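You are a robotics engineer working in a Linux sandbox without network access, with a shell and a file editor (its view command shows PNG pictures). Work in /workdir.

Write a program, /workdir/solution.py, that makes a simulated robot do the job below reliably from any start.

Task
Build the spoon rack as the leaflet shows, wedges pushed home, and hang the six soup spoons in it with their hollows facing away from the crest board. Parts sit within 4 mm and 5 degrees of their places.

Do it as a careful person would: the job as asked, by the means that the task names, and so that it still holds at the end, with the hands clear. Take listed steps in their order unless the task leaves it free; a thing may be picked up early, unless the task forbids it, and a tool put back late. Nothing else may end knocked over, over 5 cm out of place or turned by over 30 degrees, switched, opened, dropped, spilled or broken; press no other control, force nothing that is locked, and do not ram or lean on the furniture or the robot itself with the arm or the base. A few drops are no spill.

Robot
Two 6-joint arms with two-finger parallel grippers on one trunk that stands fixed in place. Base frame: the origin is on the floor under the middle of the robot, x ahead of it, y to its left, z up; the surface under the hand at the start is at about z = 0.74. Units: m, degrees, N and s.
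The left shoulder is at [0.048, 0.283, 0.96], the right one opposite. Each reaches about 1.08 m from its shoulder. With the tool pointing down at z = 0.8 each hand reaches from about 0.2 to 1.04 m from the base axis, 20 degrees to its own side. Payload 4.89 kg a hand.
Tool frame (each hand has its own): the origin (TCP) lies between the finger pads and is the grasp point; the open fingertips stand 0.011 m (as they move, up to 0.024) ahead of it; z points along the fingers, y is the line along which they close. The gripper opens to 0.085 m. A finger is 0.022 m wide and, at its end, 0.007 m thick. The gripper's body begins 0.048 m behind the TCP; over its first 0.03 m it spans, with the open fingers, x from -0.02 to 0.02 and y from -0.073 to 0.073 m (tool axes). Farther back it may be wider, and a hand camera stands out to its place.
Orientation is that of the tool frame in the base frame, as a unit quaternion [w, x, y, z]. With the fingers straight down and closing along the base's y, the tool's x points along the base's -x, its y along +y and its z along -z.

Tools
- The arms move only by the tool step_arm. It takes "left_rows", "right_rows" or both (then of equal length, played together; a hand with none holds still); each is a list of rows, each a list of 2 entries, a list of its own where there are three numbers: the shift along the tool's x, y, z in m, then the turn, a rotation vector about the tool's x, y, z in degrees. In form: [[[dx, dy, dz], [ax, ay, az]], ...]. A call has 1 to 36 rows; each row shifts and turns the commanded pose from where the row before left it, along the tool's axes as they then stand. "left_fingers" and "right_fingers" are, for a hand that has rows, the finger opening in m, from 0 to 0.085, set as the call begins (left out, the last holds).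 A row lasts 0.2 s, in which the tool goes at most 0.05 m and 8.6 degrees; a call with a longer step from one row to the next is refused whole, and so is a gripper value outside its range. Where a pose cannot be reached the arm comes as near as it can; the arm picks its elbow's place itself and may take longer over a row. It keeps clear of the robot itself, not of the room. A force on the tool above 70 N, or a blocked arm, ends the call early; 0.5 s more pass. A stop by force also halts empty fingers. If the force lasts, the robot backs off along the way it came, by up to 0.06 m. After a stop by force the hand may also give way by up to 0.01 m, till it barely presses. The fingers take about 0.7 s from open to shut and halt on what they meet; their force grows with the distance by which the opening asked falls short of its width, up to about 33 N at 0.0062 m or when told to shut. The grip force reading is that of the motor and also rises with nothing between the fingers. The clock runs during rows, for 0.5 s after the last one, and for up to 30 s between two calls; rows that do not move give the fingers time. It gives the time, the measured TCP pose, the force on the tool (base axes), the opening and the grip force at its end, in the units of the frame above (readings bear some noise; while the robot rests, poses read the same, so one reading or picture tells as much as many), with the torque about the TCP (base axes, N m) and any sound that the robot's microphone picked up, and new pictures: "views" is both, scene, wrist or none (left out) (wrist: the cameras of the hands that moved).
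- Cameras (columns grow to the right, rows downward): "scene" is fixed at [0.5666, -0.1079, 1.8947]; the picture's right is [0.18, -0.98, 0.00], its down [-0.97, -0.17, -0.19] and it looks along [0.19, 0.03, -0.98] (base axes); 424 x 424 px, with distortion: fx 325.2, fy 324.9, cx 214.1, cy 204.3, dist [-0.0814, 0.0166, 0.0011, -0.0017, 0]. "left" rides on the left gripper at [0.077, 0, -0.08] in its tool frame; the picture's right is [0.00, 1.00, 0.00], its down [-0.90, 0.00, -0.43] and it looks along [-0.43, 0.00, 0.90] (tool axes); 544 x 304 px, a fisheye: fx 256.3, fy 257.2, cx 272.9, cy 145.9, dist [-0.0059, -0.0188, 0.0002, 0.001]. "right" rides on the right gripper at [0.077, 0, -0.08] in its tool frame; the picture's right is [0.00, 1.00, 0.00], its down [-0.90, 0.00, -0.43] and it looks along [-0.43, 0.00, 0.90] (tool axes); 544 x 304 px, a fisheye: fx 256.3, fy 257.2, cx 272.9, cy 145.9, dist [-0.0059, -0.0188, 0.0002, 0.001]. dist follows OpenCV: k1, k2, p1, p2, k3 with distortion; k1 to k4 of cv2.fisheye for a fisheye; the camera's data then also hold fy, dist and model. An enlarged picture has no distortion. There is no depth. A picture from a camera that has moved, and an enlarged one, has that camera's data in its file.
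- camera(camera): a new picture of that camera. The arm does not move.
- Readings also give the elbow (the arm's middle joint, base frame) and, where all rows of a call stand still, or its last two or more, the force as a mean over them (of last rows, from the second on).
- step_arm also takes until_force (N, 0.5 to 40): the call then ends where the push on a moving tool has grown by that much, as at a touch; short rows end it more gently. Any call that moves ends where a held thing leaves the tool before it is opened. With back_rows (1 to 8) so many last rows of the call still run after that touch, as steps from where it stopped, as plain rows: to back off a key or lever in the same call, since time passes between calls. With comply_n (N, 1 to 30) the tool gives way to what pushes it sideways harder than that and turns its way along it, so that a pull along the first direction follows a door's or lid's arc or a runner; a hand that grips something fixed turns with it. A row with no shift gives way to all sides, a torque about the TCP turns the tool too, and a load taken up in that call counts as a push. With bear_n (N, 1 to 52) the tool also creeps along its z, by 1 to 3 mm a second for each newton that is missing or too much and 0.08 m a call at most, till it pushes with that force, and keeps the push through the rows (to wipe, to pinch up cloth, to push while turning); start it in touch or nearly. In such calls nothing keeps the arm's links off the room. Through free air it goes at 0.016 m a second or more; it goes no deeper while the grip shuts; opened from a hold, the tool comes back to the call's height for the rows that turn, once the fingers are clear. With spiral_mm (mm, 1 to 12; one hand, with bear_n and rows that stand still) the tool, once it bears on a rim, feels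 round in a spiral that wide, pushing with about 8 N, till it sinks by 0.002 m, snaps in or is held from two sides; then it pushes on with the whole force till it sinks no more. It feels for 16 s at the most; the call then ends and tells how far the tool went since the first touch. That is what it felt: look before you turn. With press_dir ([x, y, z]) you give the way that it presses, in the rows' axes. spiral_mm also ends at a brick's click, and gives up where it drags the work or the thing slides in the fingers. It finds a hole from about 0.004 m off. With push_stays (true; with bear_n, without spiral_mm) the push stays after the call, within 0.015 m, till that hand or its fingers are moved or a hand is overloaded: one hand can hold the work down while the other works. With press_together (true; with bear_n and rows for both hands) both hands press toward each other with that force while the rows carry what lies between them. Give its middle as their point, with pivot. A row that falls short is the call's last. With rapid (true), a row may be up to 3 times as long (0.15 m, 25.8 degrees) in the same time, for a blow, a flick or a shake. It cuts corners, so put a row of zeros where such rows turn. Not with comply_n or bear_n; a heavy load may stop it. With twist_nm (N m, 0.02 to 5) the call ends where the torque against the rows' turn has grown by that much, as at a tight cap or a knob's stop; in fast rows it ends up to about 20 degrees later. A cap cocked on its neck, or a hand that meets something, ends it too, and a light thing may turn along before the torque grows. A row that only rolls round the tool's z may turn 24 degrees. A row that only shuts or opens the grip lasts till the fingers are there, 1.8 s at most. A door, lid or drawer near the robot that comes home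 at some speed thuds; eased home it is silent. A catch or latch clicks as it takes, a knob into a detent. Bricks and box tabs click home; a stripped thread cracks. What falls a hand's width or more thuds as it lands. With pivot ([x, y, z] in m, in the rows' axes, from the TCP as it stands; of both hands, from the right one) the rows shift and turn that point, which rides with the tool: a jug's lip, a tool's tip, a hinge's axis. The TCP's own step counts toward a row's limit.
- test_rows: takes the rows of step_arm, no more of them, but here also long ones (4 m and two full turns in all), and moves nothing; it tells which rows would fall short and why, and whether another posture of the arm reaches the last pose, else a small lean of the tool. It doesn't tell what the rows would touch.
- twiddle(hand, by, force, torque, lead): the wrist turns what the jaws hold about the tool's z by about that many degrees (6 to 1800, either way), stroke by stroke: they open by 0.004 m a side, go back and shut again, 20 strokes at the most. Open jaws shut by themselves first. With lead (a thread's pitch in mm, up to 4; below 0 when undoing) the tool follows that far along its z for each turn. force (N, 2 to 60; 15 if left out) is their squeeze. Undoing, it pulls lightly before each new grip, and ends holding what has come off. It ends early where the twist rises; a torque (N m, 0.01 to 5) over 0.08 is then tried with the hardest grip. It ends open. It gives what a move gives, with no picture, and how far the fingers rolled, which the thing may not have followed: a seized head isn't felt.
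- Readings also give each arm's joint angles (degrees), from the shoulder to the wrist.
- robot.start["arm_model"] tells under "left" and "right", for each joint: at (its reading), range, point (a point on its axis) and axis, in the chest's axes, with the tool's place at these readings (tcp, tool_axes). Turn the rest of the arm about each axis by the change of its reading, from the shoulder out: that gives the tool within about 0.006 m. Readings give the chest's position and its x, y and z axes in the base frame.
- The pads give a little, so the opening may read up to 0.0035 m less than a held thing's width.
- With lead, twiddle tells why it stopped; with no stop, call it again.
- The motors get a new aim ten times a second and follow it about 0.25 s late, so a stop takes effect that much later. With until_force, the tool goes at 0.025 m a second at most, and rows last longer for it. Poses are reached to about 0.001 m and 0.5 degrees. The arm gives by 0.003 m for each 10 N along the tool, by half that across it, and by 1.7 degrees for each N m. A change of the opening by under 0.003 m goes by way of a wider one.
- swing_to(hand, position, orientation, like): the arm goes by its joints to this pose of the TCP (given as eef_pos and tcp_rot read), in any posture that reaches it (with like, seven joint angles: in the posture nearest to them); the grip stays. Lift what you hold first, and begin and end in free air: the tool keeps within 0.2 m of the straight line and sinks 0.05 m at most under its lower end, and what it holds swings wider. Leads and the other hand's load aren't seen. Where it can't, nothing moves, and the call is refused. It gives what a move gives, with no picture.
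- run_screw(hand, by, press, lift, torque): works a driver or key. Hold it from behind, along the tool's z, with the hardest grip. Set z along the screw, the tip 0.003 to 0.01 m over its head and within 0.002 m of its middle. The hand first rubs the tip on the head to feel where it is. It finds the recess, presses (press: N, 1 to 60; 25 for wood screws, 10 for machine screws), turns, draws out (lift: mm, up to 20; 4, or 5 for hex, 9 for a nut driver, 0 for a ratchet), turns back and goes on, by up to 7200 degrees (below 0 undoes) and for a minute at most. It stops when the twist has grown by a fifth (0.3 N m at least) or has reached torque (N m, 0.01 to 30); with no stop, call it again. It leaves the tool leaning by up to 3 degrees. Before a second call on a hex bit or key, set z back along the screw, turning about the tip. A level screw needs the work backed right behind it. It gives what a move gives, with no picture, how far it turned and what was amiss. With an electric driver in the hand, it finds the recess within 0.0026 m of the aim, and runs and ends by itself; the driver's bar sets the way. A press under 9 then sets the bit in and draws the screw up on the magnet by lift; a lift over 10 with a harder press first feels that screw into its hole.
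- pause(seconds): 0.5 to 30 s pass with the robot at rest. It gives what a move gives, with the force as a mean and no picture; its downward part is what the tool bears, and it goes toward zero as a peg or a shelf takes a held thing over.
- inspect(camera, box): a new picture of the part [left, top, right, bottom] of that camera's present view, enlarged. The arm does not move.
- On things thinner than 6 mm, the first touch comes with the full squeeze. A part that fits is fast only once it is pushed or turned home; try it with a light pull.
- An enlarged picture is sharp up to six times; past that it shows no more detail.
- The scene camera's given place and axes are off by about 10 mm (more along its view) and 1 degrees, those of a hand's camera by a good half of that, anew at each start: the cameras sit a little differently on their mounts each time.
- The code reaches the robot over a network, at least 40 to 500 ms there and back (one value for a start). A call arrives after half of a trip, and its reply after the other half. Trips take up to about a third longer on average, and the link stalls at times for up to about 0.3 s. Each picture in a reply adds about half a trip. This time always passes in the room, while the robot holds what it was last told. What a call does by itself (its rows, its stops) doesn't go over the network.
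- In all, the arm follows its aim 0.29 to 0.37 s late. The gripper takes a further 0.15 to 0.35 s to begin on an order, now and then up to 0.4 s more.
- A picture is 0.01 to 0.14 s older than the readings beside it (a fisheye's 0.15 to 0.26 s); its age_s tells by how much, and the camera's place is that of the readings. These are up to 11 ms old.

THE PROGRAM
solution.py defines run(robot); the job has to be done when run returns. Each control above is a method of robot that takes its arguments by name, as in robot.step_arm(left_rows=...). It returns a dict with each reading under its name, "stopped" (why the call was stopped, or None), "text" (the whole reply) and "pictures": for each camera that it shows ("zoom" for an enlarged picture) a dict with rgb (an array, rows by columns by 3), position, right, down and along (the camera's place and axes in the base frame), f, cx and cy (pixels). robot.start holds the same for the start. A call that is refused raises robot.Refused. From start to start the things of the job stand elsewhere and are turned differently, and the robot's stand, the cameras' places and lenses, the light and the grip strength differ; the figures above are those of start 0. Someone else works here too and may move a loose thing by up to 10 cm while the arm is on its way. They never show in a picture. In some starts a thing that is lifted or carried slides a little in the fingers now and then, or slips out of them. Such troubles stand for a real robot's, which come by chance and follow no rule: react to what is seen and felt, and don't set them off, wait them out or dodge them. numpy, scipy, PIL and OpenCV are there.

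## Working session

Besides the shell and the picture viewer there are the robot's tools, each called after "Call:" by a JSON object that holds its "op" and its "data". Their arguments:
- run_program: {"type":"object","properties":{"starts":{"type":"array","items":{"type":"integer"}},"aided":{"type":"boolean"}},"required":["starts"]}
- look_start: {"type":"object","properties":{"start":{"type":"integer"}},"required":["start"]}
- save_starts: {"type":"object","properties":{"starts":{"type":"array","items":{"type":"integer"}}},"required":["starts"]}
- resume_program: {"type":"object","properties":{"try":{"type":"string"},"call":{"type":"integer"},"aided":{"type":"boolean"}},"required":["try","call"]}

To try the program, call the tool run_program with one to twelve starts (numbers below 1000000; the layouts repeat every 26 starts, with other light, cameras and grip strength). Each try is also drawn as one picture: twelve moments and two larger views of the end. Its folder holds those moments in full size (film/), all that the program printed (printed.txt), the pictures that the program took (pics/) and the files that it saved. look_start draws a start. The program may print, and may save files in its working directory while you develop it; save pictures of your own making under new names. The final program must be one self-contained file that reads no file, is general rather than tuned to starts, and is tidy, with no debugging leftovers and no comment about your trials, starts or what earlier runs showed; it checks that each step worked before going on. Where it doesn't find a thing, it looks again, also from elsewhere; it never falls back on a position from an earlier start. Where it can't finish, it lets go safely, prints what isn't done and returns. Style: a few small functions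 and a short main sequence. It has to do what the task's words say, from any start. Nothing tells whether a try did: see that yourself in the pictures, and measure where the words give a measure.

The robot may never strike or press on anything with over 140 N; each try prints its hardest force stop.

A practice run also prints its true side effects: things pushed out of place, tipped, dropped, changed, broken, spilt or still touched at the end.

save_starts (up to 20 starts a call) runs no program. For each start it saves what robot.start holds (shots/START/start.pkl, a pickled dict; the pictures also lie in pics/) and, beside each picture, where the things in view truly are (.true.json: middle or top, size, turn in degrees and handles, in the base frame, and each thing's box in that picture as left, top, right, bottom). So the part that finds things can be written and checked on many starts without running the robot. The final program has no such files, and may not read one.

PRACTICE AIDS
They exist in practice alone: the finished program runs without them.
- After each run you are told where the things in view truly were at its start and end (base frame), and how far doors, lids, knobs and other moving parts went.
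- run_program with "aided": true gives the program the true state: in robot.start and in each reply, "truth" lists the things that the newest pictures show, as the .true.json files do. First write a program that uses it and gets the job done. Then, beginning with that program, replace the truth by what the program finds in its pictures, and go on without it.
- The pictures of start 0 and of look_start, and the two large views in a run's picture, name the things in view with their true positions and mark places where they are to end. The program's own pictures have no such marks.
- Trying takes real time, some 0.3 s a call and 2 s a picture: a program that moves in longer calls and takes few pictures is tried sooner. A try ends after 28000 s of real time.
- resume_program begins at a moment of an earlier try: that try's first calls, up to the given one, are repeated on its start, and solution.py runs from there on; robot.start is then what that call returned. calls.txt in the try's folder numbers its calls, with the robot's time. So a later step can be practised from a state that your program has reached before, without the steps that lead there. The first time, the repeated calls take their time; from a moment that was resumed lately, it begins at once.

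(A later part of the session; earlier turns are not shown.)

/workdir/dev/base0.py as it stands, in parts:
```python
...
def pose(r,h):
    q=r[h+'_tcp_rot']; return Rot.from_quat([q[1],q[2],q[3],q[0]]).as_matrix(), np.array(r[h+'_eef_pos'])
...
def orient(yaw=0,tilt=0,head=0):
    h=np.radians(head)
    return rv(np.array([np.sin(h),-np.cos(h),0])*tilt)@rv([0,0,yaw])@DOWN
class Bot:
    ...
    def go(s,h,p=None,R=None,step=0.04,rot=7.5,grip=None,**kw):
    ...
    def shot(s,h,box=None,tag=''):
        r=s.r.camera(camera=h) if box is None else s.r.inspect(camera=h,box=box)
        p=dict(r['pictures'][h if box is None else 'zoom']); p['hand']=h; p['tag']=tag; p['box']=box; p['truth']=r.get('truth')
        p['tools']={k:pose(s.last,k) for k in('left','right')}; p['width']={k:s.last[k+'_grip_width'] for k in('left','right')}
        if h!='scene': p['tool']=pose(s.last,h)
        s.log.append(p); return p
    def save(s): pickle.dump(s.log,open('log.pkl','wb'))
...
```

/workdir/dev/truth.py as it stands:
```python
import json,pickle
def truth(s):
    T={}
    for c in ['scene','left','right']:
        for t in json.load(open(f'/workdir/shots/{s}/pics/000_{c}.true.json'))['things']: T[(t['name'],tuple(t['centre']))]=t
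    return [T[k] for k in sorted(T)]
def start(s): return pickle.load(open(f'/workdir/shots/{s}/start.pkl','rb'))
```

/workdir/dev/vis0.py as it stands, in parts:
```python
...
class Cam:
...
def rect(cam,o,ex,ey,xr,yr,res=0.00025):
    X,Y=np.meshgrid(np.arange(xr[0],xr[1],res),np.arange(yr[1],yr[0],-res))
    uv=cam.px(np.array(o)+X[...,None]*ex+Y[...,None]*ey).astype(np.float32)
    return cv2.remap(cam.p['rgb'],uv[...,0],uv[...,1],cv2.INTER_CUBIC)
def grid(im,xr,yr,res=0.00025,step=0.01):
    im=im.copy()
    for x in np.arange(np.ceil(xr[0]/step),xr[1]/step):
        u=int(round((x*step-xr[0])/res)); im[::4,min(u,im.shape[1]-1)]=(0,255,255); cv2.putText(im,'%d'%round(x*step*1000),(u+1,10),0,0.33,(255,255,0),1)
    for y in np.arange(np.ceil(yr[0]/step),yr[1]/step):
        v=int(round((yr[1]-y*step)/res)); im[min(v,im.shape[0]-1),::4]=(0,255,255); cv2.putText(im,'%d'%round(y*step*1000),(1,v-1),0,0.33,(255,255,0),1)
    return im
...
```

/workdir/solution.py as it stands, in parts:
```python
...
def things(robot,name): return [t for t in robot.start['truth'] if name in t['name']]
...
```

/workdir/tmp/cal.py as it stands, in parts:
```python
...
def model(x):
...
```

```bash
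cd /workdir
cat dev/base0.py > solution.py; cat >> solution.py <<'E'
def run(robot):
    b=Bot(robot)
    Z=[150,24,394,268]; Z2=[190,30,354,194]
    def look(h,p,R,tag,boxes=(Z,)):
        b.go(h,p,R); b.last=robot.pause(seconds=0.5)
        for x in boxes: b.shot(h,x,tag)
    b.go('left',[0.55,0.14,1.0],orient(90))
    look('right',[0.55,-0.10,1.09],orient(90,62,90),'g85')
    for w in(0.045,0.015):
        b.go('left',grip=w); b.last=robot.pause(seconds=1); b.shot('right',Z,'g')
    b.go('left',R=orient(0)); b.last=robot.pause(seconds=1); b.shot('right',Z,'g')
    # spoon
    b.go('right',[0.70,-0.337,0.9],orient(0),grip=0.06)
    b.go('right',[0.775,-0.337,0.82]); b.go('right',[0.775,-0.337,0.773],step=0.015); b.go('right',grip=0); b.go('right',[0.775,-0.337,0.9],step=0.02); b.shot('right',None,'spoon')
    b.go('right',[0.62,-0.10,1.0])
    look('left',[0.56,0.07,1.06],orient(-90,60,-90),'spoon')
    b.go('left',grip=0.085); b.last=robot.pause(seconds=1); b.shot('left',Z,'spoon'); b.shot('left',Z2,'spoon')
    b.go('left',[0.55,0.25,1.06],orient(0))
    b.go('right',[0.775,-0.337,0.9]); b.go('right',[0.775,-0.337,0.774],step=0.015); b.go('right',grip=0.06); b.go('right',[0.775,-0.337,0.85])
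    # foot: pinch the strip between right slot and end
    a=np.radians(-92.1); X=np.array([np.cos(a),np.sin(a),0]); c=np.array([.8376,-.0222,.762])
    w=0.0245; p=c+X*(0.1+0.0035+w/2)
    b.go('right',p+[0,0,0.06],orient(-2.1),grip=w); b.go('right',p+[0,0,0.027],step=0.015)
    for k in range(2):
        e=p+[0,0,0.027]-pose(b.last,'right')[1]; b.go('right',b.cmd['right'][1]+e)
    b.shot('right',Z,'slot')
    b.go('right',b.cmd['right'][1]-[0,0,0.022],step=0.005,until_force=6); b.shot('right',Z,'slot')
    b.go('right',grip=0); b.go('right',b.cmd['right'][1]+[0.07,-0.02,0],orient(-12),step=0.01,rot=2); b.shot('right',Z,'dragged')
    b.go('right',grip=w); b.go('right',b.cmd['right'][1]+[0,0,0.1])
    b.save()
E
```

```text
(no output)
```

Call:
{"op": "run_program", "data": {"starts": [4]}}

```text
start 4: the program ran to its end; ended at 74 s after 44 calls; force stops 0; side effects: none; picture: runs/008_start4/film.png
truly, at the start (base frame, m): rack foot middle [0.837, -0.022, 0.751], turned -92.0 degrees; rack side middle [0.798, 0.181, 0.852], turned -95.0 degrees; rack side middle [0.805, 0.261, 0.852], turned -95.0 degrees; rack shelf middle [0.625, -0.018, 0.76], turned -89.0 degrees; wedge middle [0.685, 0.162, 0.746], turned -169.0 degrees; wedge middle [0.66, 0.403, 0.746], turned -166.0 degrees; rack shelf middle [0.7, -0.016, 0.76], turned -89.0 degrees; wedge middle [0.661, 0.25, 0.746], turned 20.0 degrees; wedge middle [0.913, 0.452, 0.746], turned 40.0 degrees; crest board middle [0.81, 0.341, 0.791], turned -5.0 degrees; short cherry soup spoon middle [0.89, -0.296, 0.76], turned 0.0 degrees; short cherry soup spoon middle [0.936, -0.5, 0.756], turned -80.0 degrees; short cherry soup spoon middle [0.848, -0.471, 0.76], turned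 -67.0 degrees; long ash soup spoon middle [0.702, -0.253, 0.76], turned -8.0 degrees; long ash soup spoon middle [0.713, -0.337, 0.76], turned 0.0 degrees; long ash soup spoon middle [0.728, -0.473, 0.75], turned 120.0 degrees
truly, at the end (base frame, m): rack foot middle [0.925, -0.045, 0.751], turned -102.0 degrees; rack side middle [0.798, 0.181, 0.852], turned -95.0 degrees; rack side middle [0.805, 0.261, 0.852], turned -95.0 degrees; rack shelf middle [0.625, -0.018, 0.76], turned -89.0 degrees; wedge middle [0.685, 0.162, 0.746], turned -169.0 degrees; wedge middle [0.66, 0.403, 0.746], turned -166.0 degrees; rack shelf middle [0.7, -0.016, 0.76], turned -89.0 degrees; wedge middle [0.661, 0.25, 0.746], turned 20.0 degrees; wedge middle [0.913, 0.452, 0.746], turned 40.0 degrees; crest board middle [0.81, 0.341, 0.791], turned -5.0 degrees; short cherry soup spoon middle [0.89, -0.296, 0.76], turned 0.0 degrees; short cherry soup spoon middle [0.936, -0.5, 0.756], turned -80.0 degrees; short cherry soup spoon middle [0.848, -0.471, 0.76], turned -67.0 degrees; long ash soup spoon middle [0.702, -0.254, 0.76], turned -8.0 degrees; long ash soup spoon middle [0.715, -0.337, 0.76], turned 1.0 degrees; long ash soup spoon middle [0.728, -0.473, 0.75], turned 120.0 degrees
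```

```bash
cd /workdir; R=$(ls -d runs/*_start4 | tail -1); echo $R; sed -n '8,10p;19,30p' $R/log.txt | cut -c1-220; cat > tmp/r4.py <<E
import sys; sys.path.insert(0,'dev')
from vis0 import *
L=pickle.load(open('$R/log.pkl','rb')); cal=np.load('tmp/cal_mix.npy')[:9]
out=[]
for i in range(4):
    R,p=L[i]['tools']['left']; xr=(-.09,.09) if i<3 else (-.06,.12); yr=(-.035,.16)
    im=rect(Cam(L[i],cal,'mix'),p,R[:,1] if i<3 else R[:,0],-R[:,2],xr,yr,0.00046); im=np.clip((im/255.)**0.6*280,0,255).astype(np.uint8); out.append(grid(im,xr,yr,0.00046,.02))
top=np.hstack(out)
R,p=L[6]['tools']['right']; xr=(-.035,.16); yr=(-.04,.02)
im=grid(rect(Cam(L[6],np.zeros(9),'mix'),p,R[:,0],-R[:,2],xr,yr,0.0002),xr,yr,0.0002)
b=np.zeros((im.shape[0],top.shape[1],3),np.uint8); b[:,:im.shape[1]]=im
b[:,1000:1300]=cv2.resize(L[9]['rgb'],(300,300))[:b.shape[0]]
Image.fromarray(np.vstack([top,b])).save('tmp/a.png')
E
python3 tmp/r4.py
```

```text
runs/008_start4
right go 4 t 28.6 at [ 773.4 -335.7  773.3] err [-1.6  1.3  0.3] [-0.11  0.11  0.  ]  F [-0.3, 0.9, 0.0] w 0.0599 0.0 
right go 1 t 30.8 at [ 773.7 -335.7  775.8] err [-1.3  1.3  2.8] [ 0.   -0.23  0.11]  F [-1.1, 0.1, 4.2] w 0.0457 30.5 
right go 7 t 33.1 at [ 773.4 -336.4  899.6] err [-1.6  0.6 -0.4] [ 0.   -0.23  0.11]  F [-0.5, 0.0, 0.0] w 0.0457 30.7 
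right go 6 t 60.3 at [ 834.8 -137.7  819.8] err [ 1.4  0.2 -2.2] [ 0.    0.23 -0.08]  F [-0.5, 0.6, 0.2] w 0.024 0.1 
right go 3 t 61.8 at [ 833.1 -137.3  787.9] err [-0.3  0.6 -1.1] [ 0.23  0.11 -0.08]  F [0.2, -0.2, 0.3] w 0.024 0.1 
right go 1 t 62.9 at [ 833.2 -138.2  788.8] err [-0.4  0.2 -1.3] [ 0.23  0.11 -0.08]  F [-0.3, -0.1, -0.1] w 0.024 0.1 
right go 1 t 64.2 at [ 833.8 -137.2  789.5] err [ 0.   0.9 -0.8] [ 0.23  0.11 -0.08]  F [1.0, -0.1, -0.7] w 0.024 0.1 
right go 5 t 66.3 at [ 833.7 -138.1  780.1] err [-0.1  0.  11.8] [0.23 0.22 0.04] stopped in row 5 (right hand): the force on the tool changed by as much as was asked; the commanded pose now lies on the row's line, as fa
right go 1 t 68.2 at [ 833.6 -137.7  780.2] err [-0.2  0.4  0.1] [0.23 0.22 0.04]  F [0.5, 0.9, 2.7] w 0.0196 30.2 
right go 8 t 70.7 at [ 903.  -158.6  780.2] err [-0.8 -0.5  0.1] [0.13 0.1  0.64]  F [-1.1, 1.1, -2.2] w 0.02 30.5 
right go 1 t 72.5 at [ 903.2 -158.5  781.4] err [-0.6 -0.4  1.3] [ 0.13  0.1  -0.17]  F [0.0, 0.2, 0.8] w 0.0244 0.2 
right go 3 t 74.0 at [ 901.8 -159.7  882.7] err [-2.  -1.6  2.6] [ 0.11 -0.01 -0.17]  F [0.1, 0.3, -0.3] w 0.0244 0.0 
```

View /workdir/tmp/a.png

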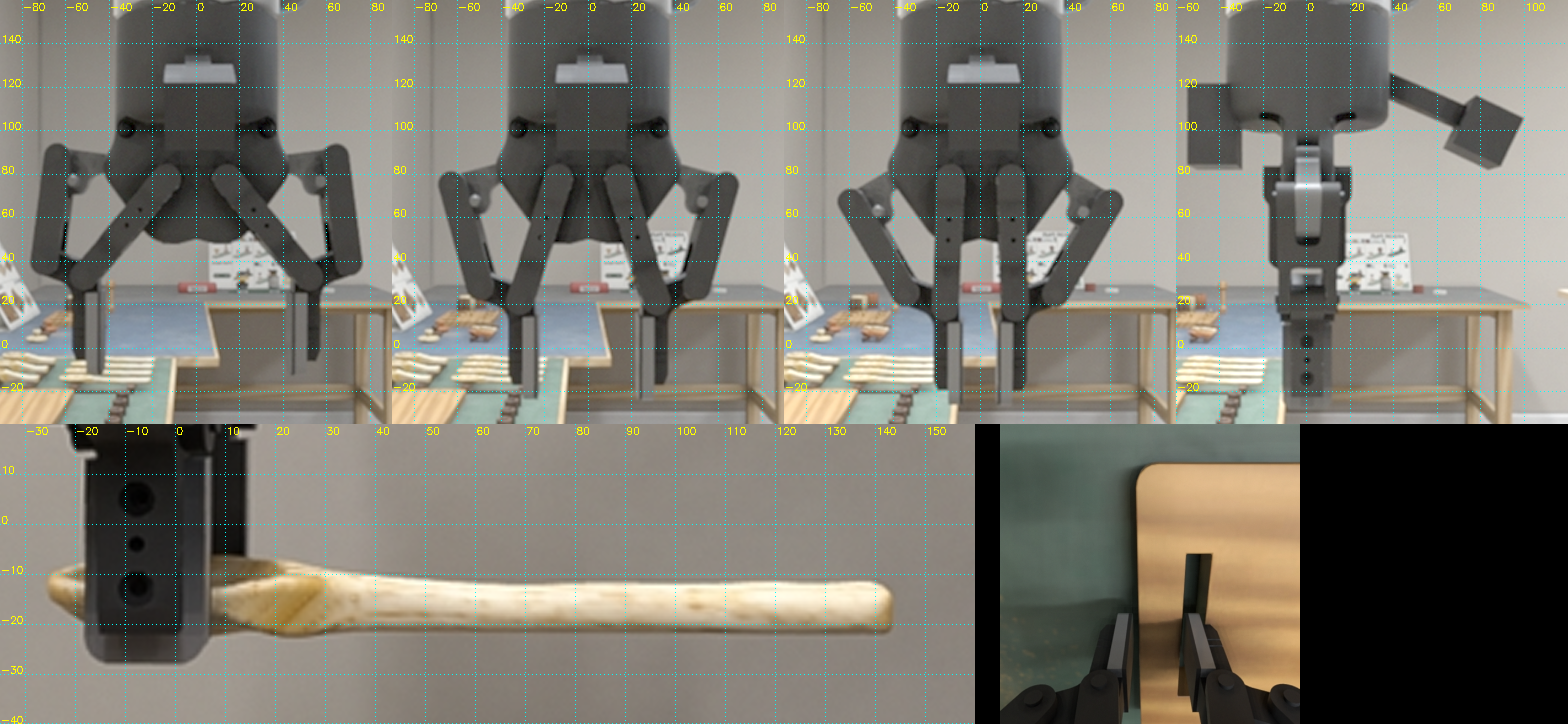

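```bash
cd /workdir
cat > src/10_geometry.py <<'E'
"""Builds the spoon rack and hangs the six spoons in it.

Lengths are in mm and angles in degrees; a pose is a 4 x 4 matrix. The rack's frame lies in the middle of
the foot's top, with x along the foot, y towards the crest board and z up.
"""
import itertools

import cv2
import numpy as np
from numpy.linalg import inv, norm
from scipy import ndimage, optimize, spatial
from scipy.spatial.transform import Rotation

X, Y, Z = np.eye(3)


class Trouble(Exception):
    """A step did not work."""


# ---------------------------------------------------------------- poses

def pose(x=0, y=0, z=0, rx=0, ry=0, rz=0):
    """The pose with this origin and rotation vector."""
    result = np.eye(4)
    result[:3, :3] = Rotation.from_rotvec([rx, ry, rz], degrees=True).as_matrix()
    result[:3, 3] = x, y, z
    return result


def frame(origin, y, z):
    """The pose with this origin and z axis whose y axis is nearest to y."""
    z = unit(z)
    x = unit(np.cross(y, z))
    result = np.eye(4)
    result[:3] = np.column_stack([x, np.cross(z, x), z, origin])
    return result


def numbers(transform):
    """The six numbers that pose() makes this transform from."""
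    return np.r_[transform[:3, 3], Rotation.from_matrix(transform[:3, :3]).as_rotvec(degrees=True)]


def unit(vector):
    return vector / np.maximum(norm(vector, axis=-1, keepdims=True), 1e-9)


def heading(angle):
    return np.array([np.cos(np.radians(angle)), np.sin(np.radians(angle)), 0])


def carry(transform, points):
    return np.asarray(points) @ transform[:3, :3].T + transform[:3, 3]


def shifted(transform, shift):
    result = transform.copy()
    result[..., :3, 3] += shift
    return result


def apart(first, second):
    """Distance and angle between two poses."""
    step = numbers(inv(first) @ second)
    return norm(step[:3]), norm(step[3:])


def between(first, second, step, turn=7.5):
    """Poses along the straight way from first to second, the first left out."""
    whole = numbers(inv(first) @ second)
    count = int(max(norm(whole[:3]) / step, norm(whole[3:]) / turn) + 1 - 1e-6) or 1
    return [first @ pose(*whole * (i + 1) / count) for i in range(count)]


def tilt(transform):
    return np.degrees(np.arccos(np.clip(transform[2, 2], -1, 1)))


def yaw(transform):
    return np.degrees(np.arctan2(transform[1, 0], transform[0, 0]))


E
cat > src/20_shapes.py <<'E'
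# ---------------------------------------------------------------- the parts

class Field:
    """Signed distance to a region of a plane that is given as a raster."""

    def __init__(self, inside, corner, cell):
        self.corner, self.cell = np.asarray(corner, float), cell
        outer, inner = (cv2.distanceTransform(m.astype(np.uint8), cv2.DIST_L2, 0) for m in (~inside, inside))
        self.values = np.minimum(np.where(inside, 0.5 - inner, outer - 0.5) * cell, 2000)

    def __call__(self, points):
        index = (points[..., :2] - self.corner) / self.cell
        within = np.clip(index, 0, np.array(self.values.shape[::-1]) - 1)
        column, row = np.moveaxis(np.rint(within).astype(int), -1, 0)
        return self.values[row, column] + norm(index - within, axis=-1) * self.cell


def extruded(flat, across):
    """Distance to a solid, from the distances to its outline and to its faces."""
    return np.hypot(np.maximum(flat, 0), np.maximum(across, 0)) + np.minimum(np.maximum(flat, across), 0)


class Shape:
    """A board cut to an outline (counterclockwise) with holes; plane places the outline in the part's frame."""

    def __init__(self, name, wood, outline, thick, holes=(), plane=pose(), rounded=False, two_ended=False):
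        self.name, self.wood, self.thick, self.plane, self.rounded = name, wood, thick, plane, rounded
        self.turns = [pose(), pose(rz=180)] if two_ended else [pose()]
        loops = [np.array(outline, float)] + [np.array(hole, float)[::-1] for hole in holes]
        self.low, self.high = np.r_[loops[0].min(0), -thick / 2], np.r_[loops[0].max(0), thick / 2]
        self.centre, self.radius = carry(plane, (self.low + self.high) / 2), norm(self.high - self.low) / 2
        corner = self.low[:2] - 70
        inside = np.zeros(np.rint((self.high[:2] + 70 - corner) * 4).astype(int)[::-1], np.uint8)
        cv2.fillPoly(inside, [np.rint((loop - corner) * 64).astype(np.int32) for loop in loops], 1, shift=4)
        self.field = Field(inside > 0, corner, 0.25)
        edges = np.array([edge for loop in loops for edge in self.edges(loop)]) @ plane[:3, :3].T
        self.points, self.tangents, self.faces = edges[:, 0] + plane[:3, 3], edges[:, 1], edges[:, 2:]
        rim = np.array([np.r_[a + (b - a) * t, 0] for a, b in zip(loops[0], np.roll(loops[0], -1, 0))
                        for t in np.arange(0, 1, 8 / max(norm(b - a), 1e-6))])
        self.balls = np.c_[carry(plane, rim), np.full(len(rim), thick / 2)]

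    def edges(self, loop):
        """Samples of the edges of a loop: point, tangent and the normals of the two faces that meet there."""
        half = self.thick * (0.15 if self.rounded else 0.5)
        loop = np.c_[loop, np.zeros(len(loop))]
        for before, a, b in zip(np.roll(loop, 1, 0), loop, np.roll(loop, -1, 0)):
            length, along, last = norm(b - a), unit(b - a), unit(a - before)
            count = int(length / 2.5 + (0.8 if self.rounded else -0.3))
            for t, face in itertools.product((np.arange(count) + 0.5) / max(count, 1), (-Z, Z)):
                yield a + (b - a) * t + face * half, along, face, np.cross(along, Z)
            if along @ last < 0.8 and not self.rounded:
                for t in (-0.5, 0, 0.5):
                    yield a + Z * half * t, Z, np.cross(last, Z), np.cross(along, Z)


class Thing:
    """A shape at a pose."""

    def __init__(self, shape, where):
        self.shape, self.pose, self.seated = shape, where, False

    @property
    def centre(self):
        return carry(self.pose, self.shape.centre)

    def distance(self, points):
        local = carry(inv(self.pose @ self.shape.plane), points)
        return extruded(self.shape.field(local), abs(local[..., 2]) - self.shape.thick / 2)

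    def hides(self, points, eye):
        """Which points lie behind this thing as seen from the eye."""
        back = inv(self.pose @ self.shape.plane)
        start = carry(back, points)
        ray = carry(back, eye) - start + 1e-9
        bounds = np.stack([self.shape.low - start, self.shape.high - start]) / ray
        enter, leave = np.maximum(bounds.min(0).max(1), 0), np.minimum(bounds.max(0).min(1), 1)
        hidden = (leave - enter) * norm(ray, axis=1) > 0.5
        steps = np.linspace(enter[hidden], leave[hidden], 32)[..., None]
        hidden[hidden] = self.shape.field(start[hidden] + steps * ray[hidden]).min(0) < -0.4
        return hidden


def box(width, height, x=0, y=0, corner=0):
    """Outline of a rectangle with rounded corners."""
    arcs = [(q, a) for q in range(4) for a in ((0, 30, 60, 90) if corner else (45,))]
    return [np.sign(heading(90 * q + 45)[:2]) * (width / 2 - corner, height / 2 - corner)
            + corner * heading(90 * q + a)[:2] + (x, y) for q, a in arcs]


def mirrored(half):
    """Outline from its upper half, which runs from right to left."""
    return list(half) + [(x, -y) for x, y in half[::-1] if y]


def spoon_outline(radius, stem):
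    """Outline with the bowl's middle at the origin and the handle along x."""
    return mirrored(stem + [tuple(heading(a)[:2] * (radius + 1.5 * (a > 90), radius)) for a in range(70, 180, 10)]
                    + [(-radius - 1.5, 0)])


def tenon(y, z):
    return [(y + 13, z), (y + 13, z + 32.5), (y + 10.5, z + 35), (y - 10.5, z + 35), (y - 13, z + 32.5), (y - 13, z)]


SPAN, LOW_Y, HIGH_Y, CREST_Y = 100, -40, 14.5, 56
FOOT = Shape("foot", "oak", box(250, 148, corner=7), 22, [box(10.6, 80.8, x) for x in (-SPAN, SPAN)],
             pose(z=-11), two_ended=True)
SIDE = Shape("side", "oak",
             [(-66, 0), (-40, 0), (-40, -18.5), (-38.5, -20), (38.5, -20), (40, -18.5), (40, 0), (70, 0), (70, 190),
              (62.5, 190), (60.5, 188), (60.5, 165), (51.5, 165), (51.5, 188), (49.5, 190), (42.3, 190), (42.3, 138),
              *tenon(HIGH_Y, 138), (-15.5, 138), (-15.5, 88), *tenon(LOW_Y, 88), (-66, 88)],
             10, [box(12, 13.5, LOW_Y, 106.3), box(12, 13.5, HIGH_Y, 156.3)], frame((0, 0, 0), Z, X))
SHELF = Shape("shelf", "oak", box(270, 44, corner=4), 12,
              [box(11.5, 27.3, x) for x in (-SPAN, SPAN)] + [box(20.3, 14.1, x) for x in (-55, 0, 55)], two_ended=True)
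WEDGE = Shape("wedge", "walnut", mirrored([(24, 3.9), (-24, 7)]), 12)
CREST = Shape("crest board", "oak",
              [(-125, 0), (-108, 0), (-105.8, 2.5), (-105.8, 15), (-94.2, 15), (-94.2, 2.5), (-92, 0), (92, 0),
               (94.2, 2.5), (94.2, 15), (105.8, 15), (105.8, 2.5), (108, 0), (125, 0)]
              + [(x, 88 - 23 * (x / 125) ** 2) for x in np.linspace(125, -125, 21)],
              8, plane=frame((0, 0, 0), Z, -Y), two_ended=True)
LONG_SPOON = Shape("long ash spoon", "ash",
                   spoon_outline(23, [(146.5, 0), (146, 5), (143.5, 7.3), (139, 8), (115, 7.5), (75, 6), (48, 4.9),
                                      (41, 5.2), (35, 6.8), (30, 9.8), (23, 14.8), (15, 19.3)]), 12, rounded=True)
SHORT_SPOON = Shape("short cherry spoon", "cherry",
                    spoon_outline(20.5, [(102.2, 0), (101.7, 4.6), (99.5, 6.8), (95, 7.4), (75, 6.9), (50, 5.4),
                                         (37, 4.7), (31, 5.3), (27, 7.3), (23, 10.5), (19, 14), (13, 17.5)]),
                    12, rounded=True)
STAND = Shape("stand", "oak", box(220, 120), 27, plane=pose(z=-13.5))
STOCK = [(STAND, pose()), (SIDE, pose()), (SIDE, pose(x=80)), (CREST, pose(x=-80, z=-20, rz=90))]


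E
cat > src/30_vision.py <<'E'
# ---------------------------------------------------------------- pictures

MOUNT = frame((77, 0, -80), (-0.903, 0, -0.43), (-0.43, 0, 0.903))
# Logarithms of red/green, blue/green and brightness, less those of the bench top: the mean and the spread.
WOODS = {"oak": ((0.45, -0.35, -0.1), (0.13, 0.14, 0.9)), "walnut": ((0.38, -0.03, -0.7), (0.14, 0.13, 0.6)),
         "ash": ((0.28, -0.15, 0.5), (0.09, 0.13, 0.35)), "cherry": ((0.65, -0.39, -0.1), (0.13, 0.16, 0.6)),
         "paper": ((0.17, 0.11, 0.6), (0.08, 0.08, 0.3))}


def log_colours(rgb):
    logs = np.log(cv2.GaussianBlur(rgb.astype(np.float32), (0, 0), 0.6) + 4)
    return np.stack([logs[..., 0] - logs[..., 1], logs[..., 2] - logs[..., 1], logs[..., 1]], -1)


def bench_colour(colours):
    """The median colour of the green pixels and their share."""
    red, blue, light = np.moveaxis(colours, -1, 0)
    green = (light > 3.6) & (blue < 0.03) & (red + blue < -0.15) & (red < -0.08)
    return (np.median(colours[green], 0) if green.any() else np.array([-0.15, -0.11, 4.7])), green.mean()


class Lens:
    """What is known of a camera: the colour it gives the bench, and its error of place, turn and scale (%)."""

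    def __init__(self, picture):
        self.bench, self.error = bench_colour(log_colours(picture["rgb"]))[0], np.zeros(7)


class View:
    """A picture and the place it was taken from; a hand camera's view knows its tool pose and fingers."""

    def __init__(self, picture, lens, tcp=None, fingers=np.zeros((0, 4))):
        self.picture, self.lens = picture, lens
        self.nominal = frame(np.array(picture["position"]) * 1000, picture["down"], np.array(picture["along"]))
        self.tool = self.nominal @ inv(MOUNT)
        if tcp is not None:
            self.tool[:3, 3] = tcp
            self.nominal = self.tool @ MOUNT
        self.fingers = np.c_[carry(self.tool, fingers[:, :3]), fingers[:, 3]]
        colours = log_colours(picture["rgb"])
        own, share = bench_colour(colours)
        self.colours = (colours - np.r_[lens.bench[:2], (own if share > 0.03 else lens.bench)[2]]).astype(np.float32)
        self.levels = (picture["rgb"].astype(np.float32) / 255) ** 1.4 * 300
        self.usable = cv2.blur(picture["rgb"].max(-1), (5, 5)) > 6
        self.usable = cv2.erode(self.usable.astype(np.float32), np.ones((7, 7)), borderValue=0)
        for (column, row), ball in zip(self.pixels(self.fingers[:, :3]), self.fingers):
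            radius = picture["f"] * (ball[3] + 1.5) / norm(ball[:3] - self.eye)
            if abs(column) + abs(row) < 5000:
                cv2.circle(self.usable, (int(column), int(row)), int(radius), 0, -1)

    @property
    def eye(self):
        return carry(self.nominal, self.lens.error[:3])

    def pixels(self, points, error=None):
        error, picture = self.lens.error if error is None else error, self.picture
        local = carry(inv(self.nominal @ pose(*error[:6])), points)
        flat = local[..., :2] / np.maximum(local[..., 2:], 1e-3)
        radius = norm(flat, axis=-1, keepdims=True) + 1e-9
        if picture.get("model") == "fisheye":
            angle = np.arctan(radius)
            flat = flat / radius * angle * np.polyval(np.r_[picture["dist"][::-1], 1], angle ** 2)
        elif "dist" in picture:
            k1, k2, p1, p2 = picture["dist"][:4]
            skew = 2 * flat * (flat @ [p2, p1])[..., None] + radius ** 2 * [p2, p1]
            flat = flat * (1 + k1 * radius ** 2 + k2 * radius ** 4) + skew
        focal = np.array([picture["f"], picture.get("fy", picture["f"])]) * (1 + error[6] / 100)
        return np.clip(flat * focal + (picture["cx"], picture["cy"]), -1e4, 1e4)

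    def likeness(self, wood):
        """For each pixel, from 0 to 1, how like this material it looks."""
        if wood == "bench":
            return np.clip((0.14 - self.colours[..., 0]) / 0.06, 0, 1) * (self.colours[..., 1] < 0.15)
        mean, spread = WOODS[wood]
        return np.minimum(1.4 * np.exp(-0.5 * (((self.colours - mean) / spread) ** 2).sum(-1)), 1)


def sample(image, pixels):
    """The image at a two-dimensional array of pixel positions."""
    return cv2.remap(np.asarray(image, np.float32), pixels.astype(np.float32), None, cv2.INTER_LINEAR)


def lattice(low, high, cell, height):
    columns, rows = np.meshgrid(np.arange(low[0], high[0], cell), np.arange(low[1], high[1], cell))
    return np.stack([columns, rows, np.full(columns.shape, float(height))], -1)


def plan_views(views, wood, points):
    """The likeness to a material at these points in each view; not a number where a view does not show them."""
    layers = []
    for view in views:
        pixels = view.pixels(points)
        layers.append(np.where(sample(view.usable, pixels) > 0.9, sample(view.likeness(wood), pixels), np.nan))
    return np.array(layers)


def template(model, level, cell):
    """Weights that favour the model's cut at this level and disfavour a border round it."""
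    reach = max(norm(carry(where, shape.balls[:, :3])[:, :2], axis=1).max() for shape, where in model) + 12
    reach = np.ceil(reach / cell) * cell
    points = lattice((-reach, -reach), (reach + 1, reach + 1), cell, level)
    inside = np.min([Thing(*part).distance(points) for part in model], 0) < 0
    away = Field(inside, (-reach, -reach), cell).values
    border = (away > 1.5) & (away < 11)
    return (inside / inside.sum() - border / border.sum()).astype(np.float32)


def candidates(model, levels, height, views, centre, radius, count):
    """The best matching level poses, with scores up to 1, of a model whose origin is at this height."""
    shape = model[0][0]
    cell = 1.5 if shape.radius < 40 else 2.5
    weights = [template(model, level, cell) for level in levels]
    size = len(weights[0])
    low = np.asarray(centre[:2]) - radius - size // 2 * cell
    high = 2 * np.asarray(centre[:2]) - low
    maps = []
    for level in levels:
        layers = plan_views(views, shape.wood, lattice(low, high, cell, height + level))
        seen = np.isfinite(layers).sum(0)
        mean = np.nansum(layers, 0) / np.maximum(seen, 1)
        maps.append(np.where(seen, (mean + np.fmin.reduce(layers)) / 2, 0.2).astype(np.float32))
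    best, angles = -1.0, 0.0
    for angle in np.arange(0, 360 / len(shape.turns), 7.5 if shape.radius < 40 else 4):
        turn = cv2.getRotationMatrix2D((size // 2, size // 2), -angle, 1)
        score = np.mean([cv2.matchTemplate(image, cv2.warpAffine(weight, turn, (size, size)), cv2.TM_CCORR)
                         for image, weight in zip(maps, weights)], 0)
        best, angles = np.maximum(score, best), np.where(score > best, angle, angles)
    peaks = np.argwhere((best == ndimage.maximum_filter(best, int(22 / cell))) & (best > 0.2))
    peaks = sorted(map(tuple, peaks), key=lambda peak: -best[peak])[:count]
    return [(best[peak], pose(*low + (np.array(peak[::-1]) + size // 2) * cell, height, rz=angles[peak]))
            for peak in peaks]


class Edges:
    """The edges of some things that a view should show, and how the picture changes across each."""

    def __init__(self, view, things, others, reach):
        self.view, self.offsets = view, np.arange(-reach, reach + 0.1, 0.5)
        points, tangents = np.concatenate([self.facing(thing) for thing in things], 1)
        shown = sample(view.usable, view.pixels(points)[None])[0] > 0.9 if len(points) else np.zeros(0, bool)
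        for other in others + [thing for thing in things if not thing.shape.rounded]:
            shown[shown] = ~other.hides(points[shown], view.eye)
        self.points, self.pixels = points[shown], view.pixels(points[shown])
        along = view.pixels(self.points + tangents[shown]) - self.pixels
        self.normals = unit(along[:, ::-1] * (1, -1))
        self.weights = np.clip(norm(along, axis=1), 0.1, 1)
        self.slopes = np.zeros((0, len(self.offsets)))
        if shown.any():
            steps = np.arange(-reach - 0.5, reach + 0.6, 0.5)[:, None]
            across = self.pixels[:, None] + steps * self.normals[:, None]
            profile = sum(sample(view.levels, across + k * unit(along)[:, None]) for k in (-1.5, 0, 1.5)) / 3
            change = norm(profile[:, 2:] - profile[:, :-2], axis=2) * (sample(view.usable, across)[:, 1:-1] > 0.9)
            self.slopes = change / (12 + 0.06 * profile[:, 1:-1].mean(2))
            for a, b in spatial.cKDTree(self.pixels).query_pairs(2.5):
                if norm(self.points[a] - self.points[b]) > 6:
                    self.weights[[a, b]] = np.minimum(self.weights[[a, b]], 0.3)

    def facing(self, thing):
        shape = thing.shape
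        towards = unit(carry(inv(thing.pose), self.view.eye) - shape.points)
        first, second = np.einsum("nfk,nk->fn", shape.faces, towards)
        chosen = first * second < 0 if shape.rounded else np.maximum(first, second) > 0.03
        return carry(thing.pose, shape.points[chosen]), shape.tangents[chosen] @ thing.pose[:3, :3].T

    def nearest(self):
        """For each edge sample the offset of the picture's edge and how marked it is."""
        rows = np.arange(len(self.slopes))
        index = np.argmax((self.slopes * np.exp(-0.7 * (self.offsets / self.offsets[-1]) ** 2))[:, 1:-1], 1) + 1
        before, peak, after = (self.slopes[rows, index + k] for k in (-1, 0, 1))
        fine = np.clip(0.5 * (before - after) / np.minimum(before - 2 * peak + after, -1e-6), -1, 1)
        return self.offsets[index] + 0.5 * fine, np.clip((peak - 0.12) / 0.3, 0, 1) * (peak >= np.maximum(before, after))


class Fit:
    """Moves things as one piece, about and along the axes of a pivot, till their edges lie on those in the views.

    Afterwards support is the share of the edges found, seen their length in samples, and motion what was done.
    """

    def __init__(self, things, views, spread, others=(), pivot=None):
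        self.things, self.views, self.spread = things, views, np.array(spread, float)
        self.others = [other for other in others if other not in things]
        self.pivot = things[0].pose @ pose(*things[0].shape.centre) if pivot is None else pivot
        self.start, self.state = [thing.pose for thing in things], np.zeros(6)
        self.motion, self.support, self.seen = np.eye(4), 0, 0
        edges, rates = self.observe(2)
        if len(rates) < 12:
            return
        reach = np.clip(np.percentile(norm(rates * self.spread, axis=1), 80) * 2.5, 4, 60)
        self.search(*self.observe(np.ceil(reach)))
        for reach in (5, 3, 2.5, 2.5):
            self.refine(*self.observe(reach), reach / 4)

    def moved(self, state):
        return self.pivot @ pose(*state) @ inv(self.pivot)

    def place(self, state):
        self.state, self.motion = state, self.moved(state)
        for thing, start in zip(self.things, self.start):
            thing.pose = self.motion @ start

    def observe(self, reach):
        """The edges in all views, and by how many pixels each moves across itself with each of the six numbers."""
        edges = [Edges(view, self.things, self.others, reach) for view in self.views]
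        steps = [self.moved(self.state + 0.1 * axis) @ inv(self.motion) for axis in np.eye(6)]
        rates = [np.stack([((e.view.pixels(carry(step, e.points)) - e.pixels) * e.normals).sum(1) * 10
                           for step in steps], 1) for e in edges]
        return edges, np.concatenate(rates)

    def search(self, edges, rates):
        """Draws poses ever closer round those whose edges match best."""
        slopes, weights = (np.concatenate([getattr(e, name) for e in edges]) for name in ("slopes", "weights"))
        every = slice(None, None, len(slopes) // 500 + 1)
        slopes, weights, rates = slopes[every], weights[every], rates[every] * self.spread
        marks = slopes / (slopes + 0.6)
        marks = np.pad(marks - marks.mean(1, keepdims=True), ((0, 0), (1, 1))) * weights[:, None]
        width, random = marks.shape[1], np.random.default_rng(0)
        draws = random.normal(size=(4000, 6)) * 1.2
        for blur in np.geomspace(max(width / 24, 2), 1.5, 6):
            blurred = ndimage.gaussian_filter1d(marks, blur, axis=1) * blur ** 0.5
            index = np.clip(np.rint(2 * draws @ rates.T + width // 2), 0, width - 1).astype(int)
            score = blurred[np.arange(len(marks)), index].sum(1) / weights.sum() - 0.004 * (draws ** 2).sum(1)
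            best = draws[np.argsort(-score)[:40]]
            pairs = best[random.integers(40, size=(3, 1500))]
            draws = np.r_[best, pairs[0] + 0.5 * (pairs[1] - pairs[2]) * random.random((1500, 1))]
        self.place(best[0] * self.spread)

    def refine(self, edges, rates, scale):
        offsets, marked = np.concatenate([e.nearest() for e in edges], 1)
        weights, step = np.concatenate([e.weights for e in edges]), np.zeros(6)
        rates, state = rates * self.spread, self.state / np.maximum(self.spread, 1e-9)
        for _ in range(5):
            trust = weights * marked / (1 + ((offsets - rates @ step) / scale) ** 2)
            step = np.linalg.solve(rates.T * trust @ rates + np.eye(6), rates.T @ (trust * offsets) - state)
        self.place(self.state + step * self.spread)
        self.seen = weights.sum()
        self.support = (weights * marked * (abs(offsets - rates @ step) < 1.3)).sum() / max(self.seen, 8)


def calibrate(lens, views, foot):
    """Finds a hand camera's error, and the foot's pose, from views of the foot from several sides."""
    sightings = []
    for view in views:
        alone = Thing(FOOT, foot.pose)
        if Fit([alone], [view], (9, 9, 6, 1, 1, 2)).support > 0.45:
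            edges = Edges(view, [alone], [], 2.5)
            offsets, marked = edges.nearest()
            good = marked * edges.weights > 0.4
            found = edges.pixels + offsets[:, None] * edges.normals
            sightings.append((view, carry(inv(alone.pose), edges.points[good]), found[good], edges.normals[good]))
    if len(sightings) < 3:
        raise Trouble("too few clear views of the foot to calibrate a hand camera")

    def misses(state):
        where = foot.pose @ pose(*state[7:10], rz=state[10])
        pixels = [((view.pixels(carry(where, points), state[:7]) - found) * normals).sum(1)
                  for view, points, found, normals in sightings]
        return np.concatenate(pixels + [state[:7] / (8, 8, 8, 1, 1, 1, 0.3)])

    state = optimize.least_squares(misses, np.r_[lens.error, np.zeros(4)], loss="soft_l1", f_scale=0.5).x
    lens.error, foot.pose = state[:7], foot.pose @ pose(*state[7:10], rz=state[10])
    return np.median(abs(misses(state)))


E
cat > dev/load.py <<'E'
import glob,sys
sys.path.insert(0,'/workdir/dev')
for _f in sorted(glob.glob('/workdir/src/*.py')): exec(compile(open(_f).read(),_f,'exec'))
from truth import *
from PIL import Image
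import time
np.set_printoptions(precision=2,suppress=True,linewidth=170)
SH={'rack foot':FOOT,'rack side':SIDE,'rack shelf':SHELF,'wedge':WEDGE,'crest board':CREST,'short cherry soup spoon':SHORT_SPOON,'long ash soup spoon':LONG_SPOON}
def true_things(T):
    out=[]
    for t in T:
        s=SH[t['name']]; c=np.array(t['centre'])*1000
        a=t['yaw']+(180 if s in(WEDGE,LONG_SPOON,SHORT_SPOON) else 0)
        th=Thing(s,pose(*c,rz=a)@pose(*-s.centre)); th.tilt=t['tilt']; out.append(th)
    return out
def draw(view,things,others=(),scale=1,colour=(255,0,255)):
    im=cv2.resize(view.picture['rgb'],None,fx=scale,fy=scale,interpolation=cv2.INTER_CUBIC)
    for t in things:
        e=Edges(view,[t],[o for o in list(things)+list(others) if o is not t],2)
        for p in e.pixels: cv2.circle(im,tuple(np.rint(((p+.5)*scale-.5)*16).astype(int)),10,colour,-1,cv2.LINE_AA,4)
    return im
def montage(ims,cols,out='/workdir/tmp/a.png'):
    w=max(i.shape[1] for i in ims); rows=[]
    for k in range(0,len(ims),cols):
        h=max(i.shape[0] for i in ims[k:k+cols]); r=np.zeros((h,w*cols,3),np.uint8)
        for j,i in enumerate(ims[k:k+cols]): r[:i.shape[0],j*w:j*w+i.shape[1]]=i
        rows.append(r)
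    Image.fromarray(np.vstack(rows)).save(out)
E
cat > tmp/t1.py <<'E'
exec(open('/workdir/dev/load.py').read())
L=pickle.load(open('runs/007_start4/log.pkl','rb')); d=start(4)
lens=Lens(d['pictures']['right'])
V=[View(p,lens,p['tool'][1]*1000) for p in L[:24]]
t=time.time(); c=candidates([(FOOT,pose())],[-1],762,[V[0]],(800,0),300,3); print(time.time()-t,[(s,numbers(p)) for s,p in c])
foot=Thing(FOOT,c[0][1]); t=time.time()
print(calibrate(lens,[V[i] for i in(1,3,5,7)],foot),lens.error,numbers(foot.pose),time.time()-t)
TT=true_things(truth(4)); ims=[]
for sh,views in [(SHELF,[9]),(LONG_SPOON,[10]),(SHORT_SPOON,[13]),(SIDE,[23])]:
    for th in [t for t in TT if t.shape is sh][:2]:
        p0=th.pose; th.pose=p0@pose(3,-3,1,0,0,2); t=time.time()
        f=Fit([th],[V[i] for i in views],(4,4,4,3,3,3),TT); print(sh.name,round(f.support,2),round(f.seen),numbers(inv(p0)@th.pose),round(time.time()-t,2))
    ims.append(draw(V[views[0]],[t for t in TT if t.shape is sh],TT,1.4))
montage(ims,2)
E
python3 tmp/t1.py
```

```text
0.33962130546569824 [(np.float32(0.85608315), array([840., -20., 762.,   0.,   0.,  88.])), (np.float32(0.6615324), array([837.5, -52.5, 762. ,   0. ,   0. ,  88. ])), (np.float32(0.43117878), array([822.5, -72.5, 762. ,   0. ,   0. ,   0. ]))]
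4.038415293802075 [-3.31 -1.38 -1.53  0.46  0.23  0.1   0.09] [837.96 -22.11 760.6    0.     0.    87.71] 1.453305721282959
shelf 0.87 399 [-0.28  0.37 -1.47 -1.28  0.    0.09] 0.26
shelf 0.87 508 [ 0.3   0.51 -1.44  0.15 -0.03  0.11] 0.24
long ash spoon 0.69 159 [-0.43  0.96  2.18 -4.16  1.93 -0.3 ] 0.12
long ash spoon 0.74 170 [-0.96 -0.42  2.07  3.31  2.38 -0.38] 0.12
short cherry spoon 0 0 [ 3. -3.  1.  0.  0.  2.] 0.01
short cherry spoon 0.62 134 [-0.08 -0.36  1.68 -2.24  3.73 -0.74] 0.11
side 0.71 387 [-2.68 -2.66 -0.68  0.03  0.69 -0.37] 0.26
side 0.87 72 [ 0.29 -0.26 -0.61 -0.04 -1.25 -0.27] 0.13
```

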